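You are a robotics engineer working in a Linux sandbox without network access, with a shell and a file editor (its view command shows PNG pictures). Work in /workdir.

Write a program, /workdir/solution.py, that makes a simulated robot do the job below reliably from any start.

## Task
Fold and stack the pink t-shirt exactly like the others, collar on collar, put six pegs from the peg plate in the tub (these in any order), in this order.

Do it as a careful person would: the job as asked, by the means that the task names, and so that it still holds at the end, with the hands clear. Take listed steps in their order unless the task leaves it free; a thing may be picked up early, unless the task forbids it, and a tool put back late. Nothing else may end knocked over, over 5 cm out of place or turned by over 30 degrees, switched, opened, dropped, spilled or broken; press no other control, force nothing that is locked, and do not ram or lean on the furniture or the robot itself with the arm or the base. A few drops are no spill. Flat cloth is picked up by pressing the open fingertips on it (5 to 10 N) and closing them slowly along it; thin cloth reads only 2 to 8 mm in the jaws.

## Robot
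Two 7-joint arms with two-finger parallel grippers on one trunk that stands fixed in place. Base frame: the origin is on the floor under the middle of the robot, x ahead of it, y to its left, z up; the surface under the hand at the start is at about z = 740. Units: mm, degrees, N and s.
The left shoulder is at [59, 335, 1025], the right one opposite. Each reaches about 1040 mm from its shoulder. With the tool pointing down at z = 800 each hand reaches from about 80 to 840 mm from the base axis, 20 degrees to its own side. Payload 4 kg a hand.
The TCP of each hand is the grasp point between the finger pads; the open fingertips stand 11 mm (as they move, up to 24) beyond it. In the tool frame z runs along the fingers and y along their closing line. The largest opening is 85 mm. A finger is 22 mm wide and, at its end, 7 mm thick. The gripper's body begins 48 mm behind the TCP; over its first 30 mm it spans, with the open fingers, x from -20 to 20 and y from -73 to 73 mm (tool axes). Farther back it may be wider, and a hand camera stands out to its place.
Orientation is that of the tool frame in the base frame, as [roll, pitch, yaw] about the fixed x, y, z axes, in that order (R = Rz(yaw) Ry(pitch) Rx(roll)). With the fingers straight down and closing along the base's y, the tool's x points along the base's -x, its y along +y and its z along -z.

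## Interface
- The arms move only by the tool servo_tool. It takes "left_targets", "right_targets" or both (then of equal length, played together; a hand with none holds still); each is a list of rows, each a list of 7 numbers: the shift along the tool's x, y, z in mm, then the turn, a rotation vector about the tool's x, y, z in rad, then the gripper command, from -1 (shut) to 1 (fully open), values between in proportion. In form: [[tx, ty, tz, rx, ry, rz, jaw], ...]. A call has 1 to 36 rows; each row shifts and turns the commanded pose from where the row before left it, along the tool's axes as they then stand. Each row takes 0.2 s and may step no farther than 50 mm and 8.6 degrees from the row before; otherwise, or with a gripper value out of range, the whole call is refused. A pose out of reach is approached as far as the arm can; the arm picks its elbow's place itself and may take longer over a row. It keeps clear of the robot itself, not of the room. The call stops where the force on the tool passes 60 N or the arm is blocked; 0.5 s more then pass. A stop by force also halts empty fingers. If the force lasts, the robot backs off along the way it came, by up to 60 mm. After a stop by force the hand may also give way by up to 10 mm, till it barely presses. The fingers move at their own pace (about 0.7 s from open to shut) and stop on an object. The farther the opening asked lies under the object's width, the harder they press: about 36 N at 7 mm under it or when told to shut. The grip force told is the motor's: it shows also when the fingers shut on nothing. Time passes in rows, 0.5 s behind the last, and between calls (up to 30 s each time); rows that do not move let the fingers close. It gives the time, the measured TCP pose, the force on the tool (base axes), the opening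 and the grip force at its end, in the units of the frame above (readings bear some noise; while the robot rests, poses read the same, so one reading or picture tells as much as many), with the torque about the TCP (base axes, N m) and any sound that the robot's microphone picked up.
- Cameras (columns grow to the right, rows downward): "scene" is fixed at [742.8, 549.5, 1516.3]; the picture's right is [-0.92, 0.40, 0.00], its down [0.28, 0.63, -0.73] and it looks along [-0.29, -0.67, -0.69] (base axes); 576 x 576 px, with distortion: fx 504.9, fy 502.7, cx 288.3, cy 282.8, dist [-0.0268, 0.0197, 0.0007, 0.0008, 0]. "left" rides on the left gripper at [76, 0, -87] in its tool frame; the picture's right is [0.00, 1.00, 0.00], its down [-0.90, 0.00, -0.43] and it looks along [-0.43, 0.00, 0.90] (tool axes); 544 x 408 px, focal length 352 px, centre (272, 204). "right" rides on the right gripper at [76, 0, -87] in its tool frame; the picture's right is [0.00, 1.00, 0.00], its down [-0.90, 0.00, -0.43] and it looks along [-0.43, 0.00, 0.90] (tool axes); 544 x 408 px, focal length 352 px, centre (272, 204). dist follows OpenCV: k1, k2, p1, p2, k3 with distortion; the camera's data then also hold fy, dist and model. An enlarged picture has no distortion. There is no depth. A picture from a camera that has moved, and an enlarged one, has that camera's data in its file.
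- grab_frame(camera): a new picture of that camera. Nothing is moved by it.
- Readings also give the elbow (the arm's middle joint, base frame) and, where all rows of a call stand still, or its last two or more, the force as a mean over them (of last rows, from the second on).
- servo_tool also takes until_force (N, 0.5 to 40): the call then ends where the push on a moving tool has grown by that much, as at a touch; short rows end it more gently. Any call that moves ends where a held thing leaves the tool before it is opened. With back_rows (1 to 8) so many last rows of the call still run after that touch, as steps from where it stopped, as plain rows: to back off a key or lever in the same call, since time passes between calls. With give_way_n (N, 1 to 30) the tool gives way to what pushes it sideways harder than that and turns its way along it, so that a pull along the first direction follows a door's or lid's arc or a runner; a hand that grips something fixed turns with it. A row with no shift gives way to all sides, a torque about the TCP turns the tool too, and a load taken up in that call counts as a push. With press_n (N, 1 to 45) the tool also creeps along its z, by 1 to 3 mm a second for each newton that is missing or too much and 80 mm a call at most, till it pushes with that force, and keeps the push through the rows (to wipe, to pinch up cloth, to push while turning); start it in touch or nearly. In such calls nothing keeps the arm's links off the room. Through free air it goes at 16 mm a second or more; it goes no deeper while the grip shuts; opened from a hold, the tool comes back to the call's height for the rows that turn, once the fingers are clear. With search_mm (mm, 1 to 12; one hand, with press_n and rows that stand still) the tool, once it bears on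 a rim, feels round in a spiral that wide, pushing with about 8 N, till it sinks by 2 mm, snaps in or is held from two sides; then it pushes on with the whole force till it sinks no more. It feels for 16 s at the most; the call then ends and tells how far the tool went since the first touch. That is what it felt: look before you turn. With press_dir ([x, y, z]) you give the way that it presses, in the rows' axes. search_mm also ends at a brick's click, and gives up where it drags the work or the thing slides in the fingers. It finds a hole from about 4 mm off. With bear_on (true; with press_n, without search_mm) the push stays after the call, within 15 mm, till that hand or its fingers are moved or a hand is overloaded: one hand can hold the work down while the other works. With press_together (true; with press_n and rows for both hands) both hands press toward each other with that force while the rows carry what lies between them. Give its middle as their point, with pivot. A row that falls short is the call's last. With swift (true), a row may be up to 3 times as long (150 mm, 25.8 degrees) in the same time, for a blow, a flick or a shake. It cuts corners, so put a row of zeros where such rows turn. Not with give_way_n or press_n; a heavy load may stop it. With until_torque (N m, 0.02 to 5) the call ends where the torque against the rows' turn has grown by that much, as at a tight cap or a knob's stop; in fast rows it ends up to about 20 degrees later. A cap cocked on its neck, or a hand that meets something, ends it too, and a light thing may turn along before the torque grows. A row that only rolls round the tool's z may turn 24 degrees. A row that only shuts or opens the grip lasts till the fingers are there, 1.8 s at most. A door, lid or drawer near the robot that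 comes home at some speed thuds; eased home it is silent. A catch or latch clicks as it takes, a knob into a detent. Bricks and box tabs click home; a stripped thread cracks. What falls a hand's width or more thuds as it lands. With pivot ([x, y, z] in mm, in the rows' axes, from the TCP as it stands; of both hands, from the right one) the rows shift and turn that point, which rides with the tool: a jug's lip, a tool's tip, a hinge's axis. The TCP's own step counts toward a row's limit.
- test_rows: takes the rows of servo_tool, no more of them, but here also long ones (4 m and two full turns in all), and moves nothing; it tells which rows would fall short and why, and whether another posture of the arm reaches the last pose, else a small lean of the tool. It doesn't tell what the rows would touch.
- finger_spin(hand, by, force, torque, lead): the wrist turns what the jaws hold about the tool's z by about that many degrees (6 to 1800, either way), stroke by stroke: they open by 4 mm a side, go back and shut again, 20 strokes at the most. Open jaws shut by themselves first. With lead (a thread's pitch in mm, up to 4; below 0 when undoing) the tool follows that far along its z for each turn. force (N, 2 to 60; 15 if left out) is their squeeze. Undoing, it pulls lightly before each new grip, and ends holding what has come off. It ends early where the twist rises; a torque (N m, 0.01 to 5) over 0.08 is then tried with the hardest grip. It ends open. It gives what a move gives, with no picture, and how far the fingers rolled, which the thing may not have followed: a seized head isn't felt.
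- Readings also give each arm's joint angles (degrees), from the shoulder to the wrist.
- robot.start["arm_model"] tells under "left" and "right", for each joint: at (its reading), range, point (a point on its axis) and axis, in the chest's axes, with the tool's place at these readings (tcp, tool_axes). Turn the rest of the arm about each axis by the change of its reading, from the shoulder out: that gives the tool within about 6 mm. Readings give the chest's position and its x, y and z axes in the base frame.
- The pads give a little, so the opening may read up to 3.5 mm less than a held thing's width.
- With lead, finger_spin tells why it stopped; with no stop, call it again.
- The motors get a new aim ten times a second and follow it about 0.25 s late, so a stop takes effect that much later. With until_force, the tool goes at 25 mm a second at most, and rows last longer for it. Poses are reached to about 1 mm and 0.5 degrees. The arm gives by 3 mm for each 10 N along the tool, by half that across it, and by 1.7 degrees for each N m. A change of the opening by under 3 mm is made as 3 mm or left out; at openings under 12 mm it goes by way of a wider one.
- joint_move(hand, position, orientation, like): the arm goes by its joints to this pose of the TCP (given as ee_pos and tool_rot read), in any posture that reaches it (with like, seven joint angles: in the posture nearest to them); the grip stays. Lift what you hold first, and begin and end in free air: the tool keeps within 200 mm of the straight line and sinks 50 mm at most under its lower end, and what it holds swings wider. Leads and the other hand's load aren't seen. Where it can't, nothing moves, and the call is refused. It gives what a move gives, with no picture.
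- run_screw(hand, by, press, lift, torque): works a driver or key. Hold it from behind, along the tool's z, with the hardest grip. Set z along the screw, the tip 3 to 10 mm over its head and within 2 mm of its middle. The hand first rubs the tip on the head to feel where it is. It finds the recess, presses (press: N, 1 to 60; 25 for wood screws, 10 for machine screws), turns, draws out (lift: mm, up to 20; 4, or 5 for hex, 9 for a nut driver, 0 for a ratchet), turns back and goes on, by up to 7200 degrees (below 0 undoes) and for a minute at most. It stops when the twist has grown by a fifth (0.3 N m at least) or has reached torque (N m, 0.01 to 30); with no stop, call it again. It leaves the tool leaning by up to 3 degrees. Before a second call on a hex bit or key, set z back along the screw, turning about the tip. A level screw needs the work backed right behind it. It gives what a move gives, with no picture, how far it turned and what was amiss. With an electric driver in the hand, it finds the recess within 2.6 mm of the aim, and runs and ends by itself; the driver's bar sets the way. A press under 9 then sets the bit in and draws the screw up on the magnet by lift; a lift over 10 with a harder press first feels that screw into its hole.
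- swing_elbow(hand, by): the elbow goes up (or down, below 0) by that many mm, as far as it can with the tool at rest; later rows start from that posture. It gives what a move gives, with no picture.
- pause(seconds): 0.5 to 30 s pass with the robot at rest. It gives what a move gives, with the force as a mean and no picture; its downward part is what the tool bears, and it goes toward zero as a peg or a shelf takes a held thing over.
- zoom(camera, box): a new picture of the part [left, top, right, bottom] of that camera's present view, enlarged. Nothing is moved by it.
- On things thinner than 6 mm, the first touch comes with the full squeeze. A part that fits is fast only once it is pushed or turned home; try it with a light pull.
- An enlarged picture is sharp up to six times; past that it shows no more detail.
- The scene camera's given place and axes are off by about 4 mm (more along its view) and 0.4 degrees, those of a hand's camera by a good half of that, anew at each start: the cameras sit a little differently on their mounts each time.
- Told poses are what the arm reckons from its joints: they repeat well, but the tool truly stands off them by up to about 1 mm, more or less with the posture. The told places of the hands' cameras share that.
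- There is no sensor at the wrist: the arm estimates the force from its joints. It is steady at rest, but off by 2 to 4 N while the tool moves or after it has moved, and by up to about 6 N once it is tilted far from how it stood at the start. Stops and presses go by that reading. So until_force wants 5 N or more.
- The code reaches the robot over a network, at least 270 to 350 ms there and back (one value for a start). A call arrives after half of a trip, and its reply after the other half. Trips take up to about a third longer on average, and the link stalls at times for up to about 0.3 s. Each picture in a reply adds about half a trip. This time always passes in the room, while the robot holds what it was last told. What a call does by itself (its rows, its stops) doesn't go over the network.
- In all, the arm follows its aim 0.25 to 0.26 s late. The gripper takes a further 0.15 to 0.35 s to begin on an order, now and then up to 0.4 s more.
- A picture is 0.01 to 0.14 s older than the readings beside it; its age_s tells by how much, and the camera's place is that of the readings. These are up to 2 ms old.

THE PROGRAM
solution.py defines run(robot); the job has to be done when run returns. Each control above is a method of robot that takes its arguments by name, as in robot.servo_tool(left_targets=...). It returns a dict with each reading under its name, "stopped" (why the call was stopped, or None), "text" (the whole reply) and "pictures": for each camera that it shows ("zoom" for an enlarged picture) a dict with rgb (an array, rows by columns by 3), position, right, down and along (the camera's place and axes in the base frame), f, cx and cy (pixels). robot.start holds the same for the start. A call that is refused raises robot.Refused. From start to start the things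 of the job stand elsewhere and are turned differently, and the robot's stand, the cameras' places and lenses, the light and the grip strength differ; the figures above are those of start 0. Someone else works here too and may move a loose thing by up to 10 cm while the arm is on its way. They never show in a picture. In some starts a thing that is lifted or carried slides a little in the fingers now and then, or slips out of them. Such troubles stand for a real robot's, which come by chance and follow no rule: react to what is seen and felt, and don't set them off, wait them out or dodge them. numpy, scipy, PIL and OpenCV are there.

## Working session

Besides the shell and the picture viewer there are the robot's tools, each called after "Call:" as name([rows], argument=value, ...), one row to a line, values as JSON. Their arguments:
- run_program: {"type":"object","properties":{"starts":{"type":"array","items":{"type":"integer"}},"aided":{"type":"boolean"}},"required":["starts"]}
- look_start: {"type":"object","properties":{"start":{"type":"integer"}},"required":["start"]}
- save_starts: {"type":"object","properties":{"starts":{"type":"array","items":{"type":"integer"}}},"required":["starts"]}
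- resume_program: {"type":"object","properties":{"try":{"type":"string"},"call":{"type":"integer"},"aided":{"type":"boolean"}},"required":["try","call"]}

Start 0 reads:
time_s: 0.0
left_ee_pos: [508.3, 192.1, 1021.5]
left_tool_rot: [179.9, 0.0, 180.0]
left_contact_force: [0.0, 0.0, 0.0]
left_torque: [0.0, 0.0, 0.0]
left_opening: 85.0
left_grasp_force: 0.0
left_joint angles: [-13.7, 31.8, -52.0, 80.5, 25.1, 79.7, 141.5]
left_elbow: [270.0, 388.9, 1385.0]
right_ee_pos: [437.3, -143.0, 1089.9]
right_tool_rot: [-180.0, 0.1, 180.0]
right_contact_force: [0.0, 0.0, 0.0]
right_torque: [0.0, 0.0, 0.0]
right_opening: 85.0
right_grasp_force: 0.0
right_joint angles: [1.7, 18.1, -34.9, 80.1, 10.4, 84.9, 143.9]
right_elbow: [188.1, -333.0, 1426.1]
chest position: [-0.1, 0.1, 1024.7]
chest axes: [[1.0, 0.0, 0.0], [0.0, 1.0, 0.0], [0.0, 0.0, 1.0]]
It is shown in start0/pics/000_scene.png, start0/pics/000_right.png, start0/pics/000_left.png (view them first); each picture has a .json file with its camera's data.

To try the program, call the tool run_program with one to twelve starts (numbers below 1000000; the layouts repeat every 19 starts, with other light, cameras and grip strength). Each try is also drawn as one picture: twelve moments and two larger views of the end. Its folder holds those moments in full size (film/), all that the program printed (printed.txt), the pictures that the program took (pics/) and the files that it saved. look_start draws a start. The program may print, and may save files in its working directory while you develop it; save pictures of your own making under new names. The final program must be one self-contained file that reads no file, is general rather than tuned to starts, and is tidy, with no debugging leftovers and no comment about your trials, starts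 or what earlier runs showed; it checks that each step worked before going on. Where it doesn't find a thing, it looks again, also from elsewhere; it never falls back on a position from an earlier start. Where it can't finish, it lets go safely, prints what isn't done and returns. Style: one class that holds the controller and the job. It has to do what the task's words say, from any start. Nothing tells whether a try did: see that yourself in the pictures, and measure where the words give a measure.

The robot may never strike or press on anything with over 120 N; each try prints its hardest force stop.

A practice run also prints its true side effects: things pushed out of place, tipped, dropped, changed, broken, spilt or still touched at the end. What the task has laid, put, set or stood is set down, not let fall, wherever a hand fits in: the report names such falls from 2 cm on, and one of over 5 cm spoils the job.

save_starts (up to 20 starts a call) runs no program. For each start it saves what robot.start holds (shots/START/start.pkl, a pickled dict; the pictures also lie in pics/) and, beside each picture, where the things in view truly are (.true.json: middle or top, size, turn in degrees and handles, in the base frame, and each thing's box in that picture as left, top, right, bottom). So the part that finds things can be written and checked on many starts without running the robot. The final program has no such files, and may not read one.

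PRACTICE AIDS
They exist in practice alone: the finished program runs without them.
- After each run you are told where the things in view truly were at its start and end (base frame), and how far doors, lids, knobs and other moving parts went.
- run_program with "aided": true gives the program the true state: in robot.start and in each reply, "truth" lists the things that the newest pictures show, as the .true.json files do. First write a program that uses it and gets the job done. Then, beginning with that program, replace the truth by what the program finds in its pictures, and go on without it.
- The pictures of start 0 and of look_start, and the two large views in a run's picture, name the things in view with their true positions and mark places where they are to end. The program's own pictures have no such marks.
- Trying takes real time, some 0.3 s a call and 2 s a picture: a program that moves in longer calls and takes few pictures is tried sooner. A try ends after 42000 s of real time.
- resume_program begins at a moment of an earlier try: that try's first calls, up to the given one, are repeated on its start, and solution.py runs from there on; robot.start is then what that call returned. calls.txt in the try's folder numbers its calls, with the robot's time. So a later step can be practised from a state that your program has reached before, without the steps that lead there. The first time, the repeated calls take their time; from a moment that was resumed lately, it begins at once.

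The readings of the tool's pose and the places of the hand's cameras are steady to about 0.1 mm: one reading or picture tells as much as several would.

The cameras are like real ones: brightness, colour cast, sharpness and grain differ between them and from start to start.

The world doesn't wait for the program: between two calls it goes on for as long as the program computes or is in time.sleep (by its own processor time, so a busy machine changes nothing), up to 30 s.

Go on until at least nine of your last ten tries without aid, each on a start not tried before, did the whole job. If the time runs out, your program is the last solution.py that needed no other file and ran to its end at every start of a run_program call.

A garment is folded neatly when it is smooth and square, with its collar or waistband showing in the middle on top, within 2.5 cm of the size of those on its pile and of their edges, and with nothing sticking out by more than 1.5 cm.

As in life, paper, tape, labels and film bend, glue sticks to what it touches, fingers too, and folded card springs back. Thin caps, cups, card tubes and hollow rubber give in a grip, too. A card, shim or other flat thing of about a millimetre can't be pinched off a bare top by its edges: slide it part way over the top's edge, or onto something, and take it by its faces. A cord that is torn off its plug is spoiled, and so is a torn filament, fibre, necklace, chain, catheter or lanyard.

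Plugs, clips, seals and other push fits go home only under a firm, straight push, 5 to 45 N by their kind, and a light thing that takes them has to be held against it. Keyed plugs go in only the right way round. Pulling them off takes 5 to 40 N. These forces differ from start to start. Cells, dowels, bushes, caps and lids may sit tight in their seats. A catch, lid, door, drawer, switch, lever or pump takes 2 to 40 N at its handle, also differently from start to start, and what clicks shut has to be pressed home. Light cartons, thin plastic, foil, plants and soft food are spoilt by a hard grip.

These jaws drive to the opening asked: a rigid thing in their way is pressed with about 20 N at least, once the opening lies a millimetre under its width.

```bash
cd /workdir; ls -laR . | head -50; cat start0/pics/*.json; nproc; free -g; python3 -c "import numpy, scipy, cv2, PIL; print(numpy.__version__, scipy.__version__, cv2.__version__, PIL.__version__)"; pip list 2>/dev/null
```

```text
.:
total 16
drwxr-xr-x  4 agent agent 4096 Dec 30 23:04 .
drwxr-xr-x 22 root  root  4096 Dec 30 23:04 ..
drwxr-xr-x  2 agent agent 4096 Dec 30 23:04 pics
drwxr-xr-x  3 agent agent 4096 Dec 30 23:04 start0

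./pics:
total 8
drwxr-xr-x 2 agent agent 4096 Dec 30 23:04 .
drwxr-xr-x 4 agent agent 4096 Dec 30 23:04 ..

./start0:
total 12
drwxr-xr-x 3 agent agent 4096 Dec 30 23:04 .
drwxr-xr-x 4 agent agent 4096 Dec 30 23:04 ..
drwxr-xr-x 2 agent agent 4096 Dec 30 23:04 pics

./start0/pics:
total 1056
drwxr-xr-x 2 agent agent   4096 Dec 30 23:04 .
drwxr-xr-x 3 agent agent   4096 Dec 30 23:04 ..
-rw-r--r-- 1 agent agent    193 Jan  1  1970 000_left.json
-rw-r--r-- 1 agent agent 325989 Jan  1  1970 000_left.png
-rw-r--r-- 1 agent agent    190 Jan  1  1970 000_right.json
-rw-r--r-- 1 agent agent 280321 Jan  1  1970 000_right.png
-rw-r--r-- 1 agent agent    273 Jan  1  1970 000_scene.json
-rw-r--r-- 1 agent agent 450281 Jan  1  1970 000_scene.png
{"position": [432.3, 192.0, 1108.7], "right": [-0.0001, 1.0, 0.003], "down": [0.9029, -0.0011, 0.4299], "along": [0.4299, 0.0028, -0.9029], "f": 352.1, "cx": 272.0, "cy": 204.0, "age_s": 0.031}{"position": [362.3, -144.1, 1176.4], "right": [-0.0005, 1.0, 0.001], "down": [0.9024, 0.0, 0.4309], "along": [0.4309, 0.0011, -0.9024], "f": 352.1, "cx": 272.0, "cy": 204.0, "age_s": 0.046}{"position": [742.8, 549.5, 1516.3], "right": [-0.9166, 0.3997, 0.0], "down": [0.275, 0.6307, -0.7257], "along": [-0.2901, -0.6652, -0.6881], "f": 504.9, "cx": 288.3, "cy": 282.8, "fy": 502.7, "dist": [-0.0268, 0.0197, 0.0007, 0.0008, 0], "model": "radial", "age_s": 0.089}2
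               total        used        free      shared  buff/cache   available
Mem:               3           0           3           0           0           3
Swap:              0           0           0
2.3.5 1.16.1 4.12.0 12.3.0
```

View /workdir/start0/pics/000_scene.png

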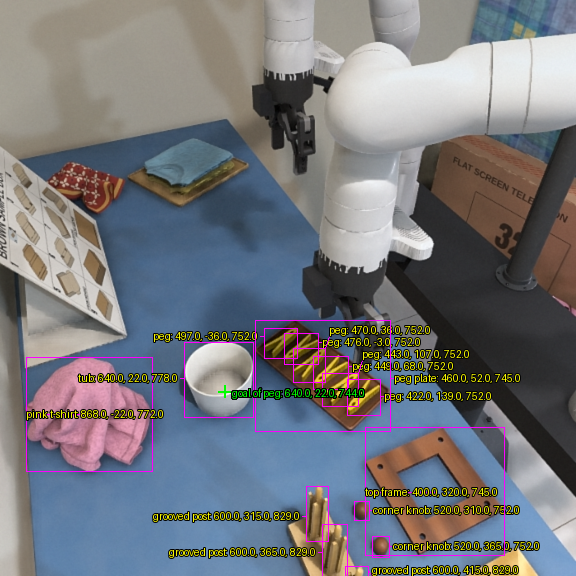

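View /workdir/start0/pics/000_left.png

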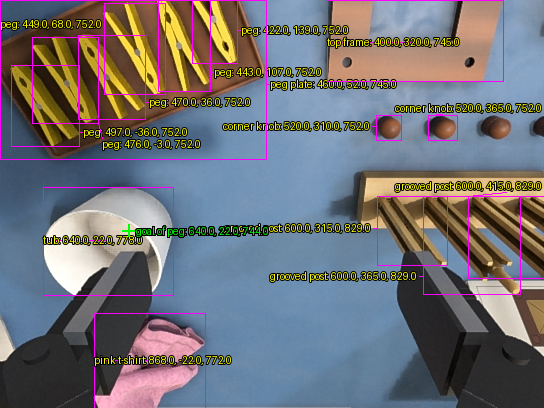

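View /workdir/start0/pics/000_right.png

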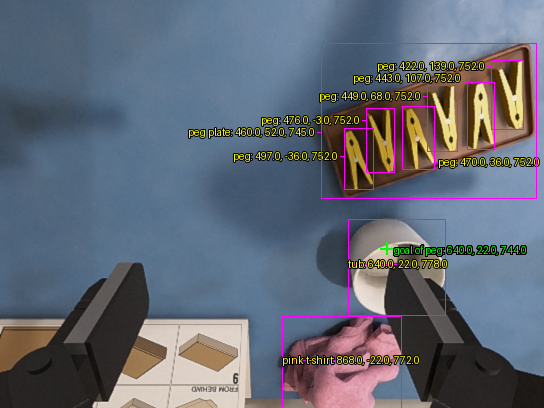

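Call:
save_starts(starts=[0,1,2,3,4,5,6,7,8,9,10,11,12,13,14,15,16,17,18])

```text
shots/0: start.pkl, pics/000_scene.true.json, pics/000_right.true.json, pics/000_left.true.json
shots/1: start.pkl, pics/000_scene.true.json, pics/000_right.true.json, pics/000_left.true.json
shots/2: start.pkl, pics/000_scene.true.json, pics/000_right.true.json, pics/000_left.true.json
shots/3: start.pkl, pics/000_scene.true.json, pics/000_right.true.json, pics/000_left.true.json
shots/4: start.pkl, pics/000_scene.true.json, pics/000_right.true.json, pics/000_left.true.json
shots/5: start.pkl, pics/000_scene.true.json, pics/000_right.true.json, pics/000_left.true.json
shots/6: start.pkl, pics/000_scene.true.json, pics/000_right.true.json, pics/000_left.true.json
shots/7: start.pkl, pics/000_scene.true.json, pics/000_right.true.json, pics/000_left.true.json
shots/8: start.pkl, pics/000_scene.true.json, pics/000_right.true.json, pics/000_left.true.json
shots/9: start.pkl, pics/000_scene.true.json, pics/000_right.true.json, pics/000_left.true.json
shots/10: start.pkl, pics/000_scene.true.json, pics/000_right.true.json, pics/000_left.true.json
shots/11: start.pkl, pics/000_scene.true.json, pics/000_right.true.json, pics/000_left.true.json
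shots/12: start.pkl, pics/000_scene.true.json, pics/000_right.true.json, pics/000_left.true.json
shots/13: start.pkl, pics/000_scene.true.json, pics/000_right.true.json, pics/000_left.true.json
shots/14: start.pkl, pics/000_scene.true.json, pics/000_right.true.json, pics/000_left.true.json
shots/15: start.pkl, pics/000_scene.true.json, pics/000_right.true.json, pics/000_left.true.json
shots/16: start.pkl, pics/000_scene.true.json, pics/000_right.true.json, pics/000_left.true.json
shots/17: start.pkl, pics/000_scene.true.json, pics/000_right.true.json, pics/000_left.true.json
shots/18: start.pkl, pics/000_scene.true.json, pics/000_right.true.json, pics/000_left.true.json
```

```bash
cd /workdir; ls -R shots/0; cat shots/0/pics/000_scene.true.json; python3 -c "
import pickle
d=pickle.load(open('shots/0/start.pkl','rb'))
for k,v in d.items():
    if k=='pictures':
        for c,p in v.items(): print(c,{a:(b if a!='rgb' else b.shape) for a,b in p.items()})
    else: print(k,repr(v))
"
```

```text
shots/0:
pics
start.pkl

shots/0/pics:
000_left.json
000_left.png
000_left.true.json
000_right.json
000_right.png
000_right.true.json
000_scene.json
000_scene.png
000_scene.true.json
{"time_s": 0.0, "things": [{"name": "pink t-shirt", "centre": [868.0, -22.0, 772.0], "corners": [[769.0, 23.0, 742.0], [938.0, -123.0, 744.0], [968.0, -74.0, 744.0], [822.0, 96.0, 748.0]], "top_z": 851.0, "own_corners": [[947.0, -19.0, 741.0], [875.0, -26.0, 741.0], [820.0, 77.0, 741.0], [922.0, -100.0, 741.0]], "lies_open": 0.2, "neck": [784.0, 2.0, 745.0], "box": [26, 357, 152, 471]}, {"name": "peg", "centre": [449.0, 68.0, 752.0], "size": [76.0, 24.0, 16.0], "yaw": -159.0, "tilt": 0, "foot_top_z": [744.0, 760.0], "box": [313, 356, 348, 389]}, {"name": "tub", "top": [640.0, 22.0, 744.0], "size": [68.0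, 68.0], "yaw": -6.0}, {"name": "peg", "centre": [443.0, 107.0, 752.0], "size": [76.0, 24.0, 16.0], "yaw": 18.0, "tilt": 0, "foot_top_z": [744.0, 760.0], "box": [322, 373, 358, 406]}, {"name": "peg", "centre": [497.0, -36.0, 752.0], "size": [76.0, 24.0, 16.0], "yaw": 21.0, "tilt": 0, "foot_top_z": [744.0, 760.0], "box": [264, 328, 297, 358]}, {"name": "peg", "centre": [476.0, -3.0, 752.0], "size": [76.0, 24.0, 16.0], "yaw": -161.0, "tilt": 0, "foot_top_z": [744.0, 760.0], "box": [284, 333, 318, 364]}, {"name": "peg", "centre": [470.0, 36.0, 752.0], "size": [76.0, 24.0, 16.0], "yaw": 25.0, "tilt": 0, "foot_top_z": [744.0, 760.0], "box": [293, 348, 325, 382]}, {"name": "peg", "centre": [422.0, 139.0, 752.0], "size": [76.0, 24.0, 16.0], "yaw": -156.0, "tilt": 0, "foot_top_z": [744.0, 760.0], "box": [347, 379, 380, 415]}, {"name": "grooved post", "centre": [600.0, 315.0, 829.0], "size": [18.0, 18.0, 160.0], "yaw": -90.0, "tilt": 0, "foot_top_z": [749.0, 909.0], "box": [306, 486, 328, 541]}, {"name": "grooved post", "centre": [600.0, 365.0, 829.0], "size": [18.0, 18.0, 160.0], "yaw": -90.0, "tilt": 0, "foot_top_z": [749.0, 909.0], "box": [322, 524, 347, 577]}, {"name": "corner knob", "centre": [520.0, 310.0, 752.0], "size": [21.0, 21.0, 25.0], "yaw": -90.0, "tilt": 0, "foot_top_z": [740.0, 765.0], "box": [354, 501, 369, 520]}, {"name": "grooved post", "centre": [600.0, 415.0, 829.0], "size": [18.0, 18.0, 160.0], "yaw": -90.0, "tilt": 0, "foot_top_z": [749.0, 909.0], "box": [345, 566, 368, 580]}, {"name": "peg plate", "centre": [460.0, 52.0, 745.0], "size": [115.0, 245.0, 10.0], "yaw": -159.0, "tilt": 0, "foot_top_z": [740.0, 750.0], "box": [255, 320, 390, 431]}, {"name": "corner knob", "centre": [520.0, 365.0, 752.0], "size": [21.0, 21.0, 25.0], "yaw": -90.0, "tilt": 0, "foot_top_z":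 [740.0, 765.0], "box": [372, 536, 389, 557]}, {"name": "top frame", "centre": [400.0, 320.0, 745.0], "size": [150.0, 150.0, 10.0], "yaw": -90.0, "tilt": 0, "foot_top_z": [740.0, 750.0], "box": [365, 427, 504, 555]}, {"name": "tub", "centre": [640.0, 22.0, 778.0], "size": [116.0, 113.0, 75.0], "yaw": -6.0, "tilt": 0, "foot_top_z": [740.0, 815.0], "box": [184, 342, 253, 417]}]}stopped None
text 'time_s: 0.0\nleft_ee_pos: [508.3, 192.1, 1021.5]\nleft_tool_rot: [179.9, 0.0, 180.0]\nleft_contact_force: [0.0, 0.0, 0.0]\nleft_torque: [0.0, 0.0, 0.0]\nleft_opening: 85.0\nleft_grasp_force: 0.0\nleft_joint angles: [-13.7, 31.8, -52.0, 80.5, 25.1, 79.7, 141.5]\nleft_elbow: [270.0, 388.9, 1385.0]\nright_ee_pos: [437.3, -143.0, 1089.9]\nright_tool_rot: [-180.0, 0.1, 180.0]\nright_contact_force: [0.0, 0.0, 0.0]\nright_torque: [0.0, 0.0, 0.0]\nright_opening: 85.0\nright_grasp_force: 0.0\nright_joint angles: [1.7, 18.1, -34.9, 80.1, 10.4, 84.9, 143.9]\nright_elbow: [188.1, -333.0, 1426.1]\nchest position: [-0.1, 0.1, 1024.7]\nchest axes: [[1.0, 0.0, 0.0], [0.0, 1.0, 0.0], [0.0, 0.0, 1.0]]'
time_s 0.0
left_ee_pos [508.3, 192.1, 1021.5]
left_tool_rot [179.9, 0.0, 180.0]
left_contact_force [0.0, 0.0, 0.0]
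left_torque [0.0, 0.0, 0.0]
left_opening 85.0
left_grasp_force 0.0
left_joint angles [-13.7, 31.8, -52.0, 80.5, 25.1, 79.7, 141.5]
left_elbow [270.0, 388.9, 1385.0]
right_ee_pos [437.3, -143.0, 1089.9]
right_tool_rot [-180.0, 0.1, 180.0]
right_contact_force [0.0, 0.0, 0.0]
right_torque [0.0, 0.0, 0.0]
right_opening 85.0
right_grasp_force 0.0
right_joint angles [1.7, 18.1, -34.9, 80.1, 10.4, 84.9, 143.9]
right_elbow [188.1, -333.0, 1426.1]
chest position [-0.1, 0.1, 1024.7]
chest axes [[1.0, 0.0, 0.0], [0.0, 1.0, 0.0], [0.0, 0.0, 1.0]]
scene {'position': array([ 742.8,  549.5, 1516.3]), 'right': array([-0.9166,  0.3997,  0.    ]), 'down': array([ 0.275 ,  0.6307, -0.7257]), 'along': array([-0.2901, -0.6652, -0.6881]), 'f': 504.9, 'cx': 288.3, 'cy': 282.8, 'fy': 502.7, 'dist': array([-0.0268,  0.0197,  0.0007,  0.0008,  0.    ]), 'model': 'radial', 'age_s': 0.089, 'rgb': (576, 576, 3)}
right {'position': array([ 362.3, -144.1, 1176.4]), 'right': array([-5.e-04,  1.e+00,  1.e-03]), 'down': array([0.9024, 0.    , 0.4309]), 'along': array([ 0.4309,  0.0011, -0.9024]), 'f': 352.1, 'cx': 272.0, 'cy': 204.0, 'age_s': 0.046, 'rgb': (408, 544, 3)}
left {'position': array([ 432.3,  192. , 1108.7]), 'right': array([-1.e-04,  1.e+00,  3.e-03]), 'down': array([ 0.9029, -0.0011,  0.4299]), 'along': array([ 0.4299,  0.0028, -0.9029]), 'f': 352.1, 'cx': 272.0, 'cy': 204.0, 'age_s': 0.031, 'rgb': (408, 544, 3)}
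arm_model {'left': {'at': [-13.71, 31.83, -52.0, 80.5, 25.06, 79.68, 141.54], 'range': [[-175.0, 175.0], [-126.0, 126.0], [-175.0, 175.0], [2.0, 145.0], [-175.0, 175.0], [-117.0, 117.0], [-175.0, 175.0]], 'point': [[60.0, 330.0, -128.4], [58.7, 335.2, 0.0], [165.0, 367.7, 178.7], [269.6, 389.2, 360.1], [426.9, 256.8, 325.2], [508.4, 191.8, 306.1], [508.2, 191.9, 138.7]], 'axis': [[0.0, 0.0, -1.0], [-0.2371, 0.9715, 0.0], [0.5124, 0.125, 0.8496], [0.5044, 0.7569, -0.4156], [0.77, -0.6121, -0.1801], [0.6224, 0.7827, 0.0012], [0.0, 0.0015, -1.0]], 'slides': [False, False, False, False, False, False, False], 'tcp': [508.2, 192.2, -3.4], 'tool_axes': [[-1.0, 0.0007, 0.0], [0.0007, 1.0, 0.0015], [0.0, 0.0015, -1.0]]}, 'right': {'at': [1.69, 18.13, -34.85, 80.07, 10.35, 84.94, 143.89], 'range': [[-175.0, 175.0], [-126.0, 126.0], [-175.0, 175.0], [2.0, 145.0], [-175.0, 175.0], [-117.0, 117.0], [-175.0, 175.0]], 'point': [[60.0, -330.0, -128.4], [60.2, -335.4, 0.0], [125.8, -339.8, 199.9], [187.6, -332.8, 401.0], [351.7, -205.3, 383.9], [436.9, -143.0, 374.6], [437.0, -142.9, 207.1]], 'axis': [[0.0, 0.0, 1.0], [-0.0295, 0.9996, 0.0], [-0.311, -0.0092, -0.9504], [-0.5671, 0.8042, 0.1778], [-0.8049, -0.5869, 0.0876], [-0.5893, 0.8079, -0.0012], [-0.0012, 0.0006, 1.0]], 'slides': [False, False, False, False, False, False, False], 'tcp': [437.2, -143.0, 65.1], 'tool_axes': [[-1.0, 0.0002, -0.0012], [0.0002, 1.0, -0.0006], [0.0012, -0.0006, -1.0]]}}
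```

```bash
cd /workdir; mkdir -p tmp; python3 -c "
import pickle,numpy as np,cv2
ims=[]
for s in range(19):
    d=pickle.load(open(f'shots/{s}/start.pkl','rb'))
    im=d['pictures']['scene']['rgb'][:,:,::-1].copy()
    print(s,im.shape,d['pictures']['scene']['position'],d['pictures']['scene']['along'],d['pictures']['scene']['f'],d['left_ee_pos'],d['right_ee_pos'], d['chest position'])
    im=cv2.resize(im,(576,576))
    cv2.putText(im,str(s),(5,25),0,1,(0,0,255),2)
    ims.append(im)
ims.append(ims[0]*0)
for k in range(0,20,4):
    cv2.imwrite(f'tmp/m{k//4}.png',np.vstack([np.hstack(ims[k:k+2]),np.hstack(ims[k+2:k+4])]))
"
```

```text
0 (576, 576, 3) [ 742.8  549.5 1516.3] [-0.2901 -0.6652 -0.6881] 504.9 [508.3, 192.1, 1021.5] [437.3, -143.0, 1089.9] [-0.1, 0.1, 1024.7]
1 (576, 576, 3) [ 787.3 -480.  1452.2] [-0.3781  0.5936 -0.7104] 564.6 [497.9, 217.7, 1010.2] [422.5, -181.3, 1068.8] [0.0, 0.1, 1024.8]
2 (576, 576, 3) [ 290.3  492.3 1561.5] [ 0.1277 -0.6082 -0.7835] 493.8 [432.4, 155.7, 1098.9] [493.0, -229.2, 1062.1] [-0.1, 0.0, 1025.0]
3 (576, 576, 3) [ 747.  -585.6 1348.1] [-0.3019  0.7888 -0.5355] 486.2 [482.6, 249.4, 1073.2] [425.2, -177.0, 1074.1] [0.0, -0.0, 1024.9]
4 (576, 576, 3) [ 624.1  885.1 1407.6] [-0.1964 -0.7818 -0.5918] 622.1 [423.8, 461.8, 1086.6] [376.1, -2.4, 1014.9] [0.1, -0.1, 1024.8]
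5 (576, 576, 3) [ -85.1 1062.1 1490.9] [ 0.476  -0.6886 -0.5471] 756.0 [372.2, 499.5, 1013.1] [376.4, 5.1, 1060.0] [0.1, 0.2, 1024.8]
6 (576, 576, 3) [ 703.1  571.4 1377.6] [-0.1827 -0.8392 -0.5122] 462.2 [455.3, 64.6, 1092.4] [446.3, -310.0, 1101.6] [0.0, -0.0, 1024.6]
7 (576, 576, 3) [ 285.6  888.  1394.5] [ 0.1616 -0.7523 -0.6386] 512.0 [424.1, 475.6, 1091.6] [375.2, 26.2, 1015.8] [0.1, 0.0, 1024.8]
8 (576, 576, 3) [ 755.7 -531.8 1828.8] [-0.2316  0.5838 -0.7782] 728.0 [513.3, 370.4, 1015.9] [452.3, -83.6, 1087.5] [-0.0, 0.0, 1024.9]
9 (576, 576, 3) [ 527.8 -630.2 1336.2] [-0.1161  0.8389 -0.5317] 469.1 [454.9, 297.2, 1086.6] [522.3, -148.5, 1025.2] [0.1, 0.0, 1024.9]
10 (576, 576, 3) [ 224.9  982.7 1304.5] [ 0.232  -0.7937 -0.5624] 516.2 [462.3, 572.1, 1021.5] [375.0, 27.2, 1065.5] [-0.0, -0.0, 1025.0]
11 (576, 576, 3) [  -8.2 -863.8 1408.2] [ 0.5851  0.618  -0.5251] 756.0 [542.0, -40.1, 1077.1] [495.2, -600.9, 1018.8] [0.1, -0.2, 1024.8]
12 (576, 576, 3) [ 781.2 -423.3 1539.9] [-0.3213  0.5584 -0.7648] 737.6 [508.8, 189.8, 1010.1] [493.4, -228.4, 1046.1] [-0.1, 0.0, 1024.8]
13 (576, 576, 3) [ 132.5 -602.7 1376.7] [ 0.4399  0.7231 -0.5325] 740.6 [500.5, 212.0, 1061.0] [430.6, -160.4, 1062.2] [0.1, -0.2, 1024.8]
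14 (576, 576, 3) [ 873.1  420.2 1608.5] [-0.3901 -0.411  -0.8239] 635.9 [447.6, 308.3, 1031.7] [445.7, -111.6, 1098.5] [0.1, -0.1, 1024.8]
15 (576, 576, 3) [ 901.1 -717.4 1728.4] [-0.2933  0.6937 -0.6579] 756.0 [456.5, 295.4, 1076.1] [519.0, -159.5, 1008.9] [0.0, 0.0, 1024.7]
16 (576, 576, 3) [ 355.2  983.1 1646.8] [ 0.055  -0.7634 -0.6436] 715.4 [468.6, 275.4, 1032.1] [441.1, -131.8, 1088.4] [-0.1, -0.3, 1024.9]
17 (576, 576, 3) [ 796.2  478.8 1523.2] [-0.2008 -0.6734 -0.7115] 682.4 [508.0, 192.1, 1034.6] [466.7, -278.7, 1086.9] [0.1, 0.0, 1025.0]
18 (576, 576, 3) [ 821.1  629.3 1413.7] [-0.3362 -0.7471 -0.5734] 590.7 [527.8, 275.3, 1033.4] [415.4, -198.7, 1094.5] [0.1, 0.1, 1024.8]
```

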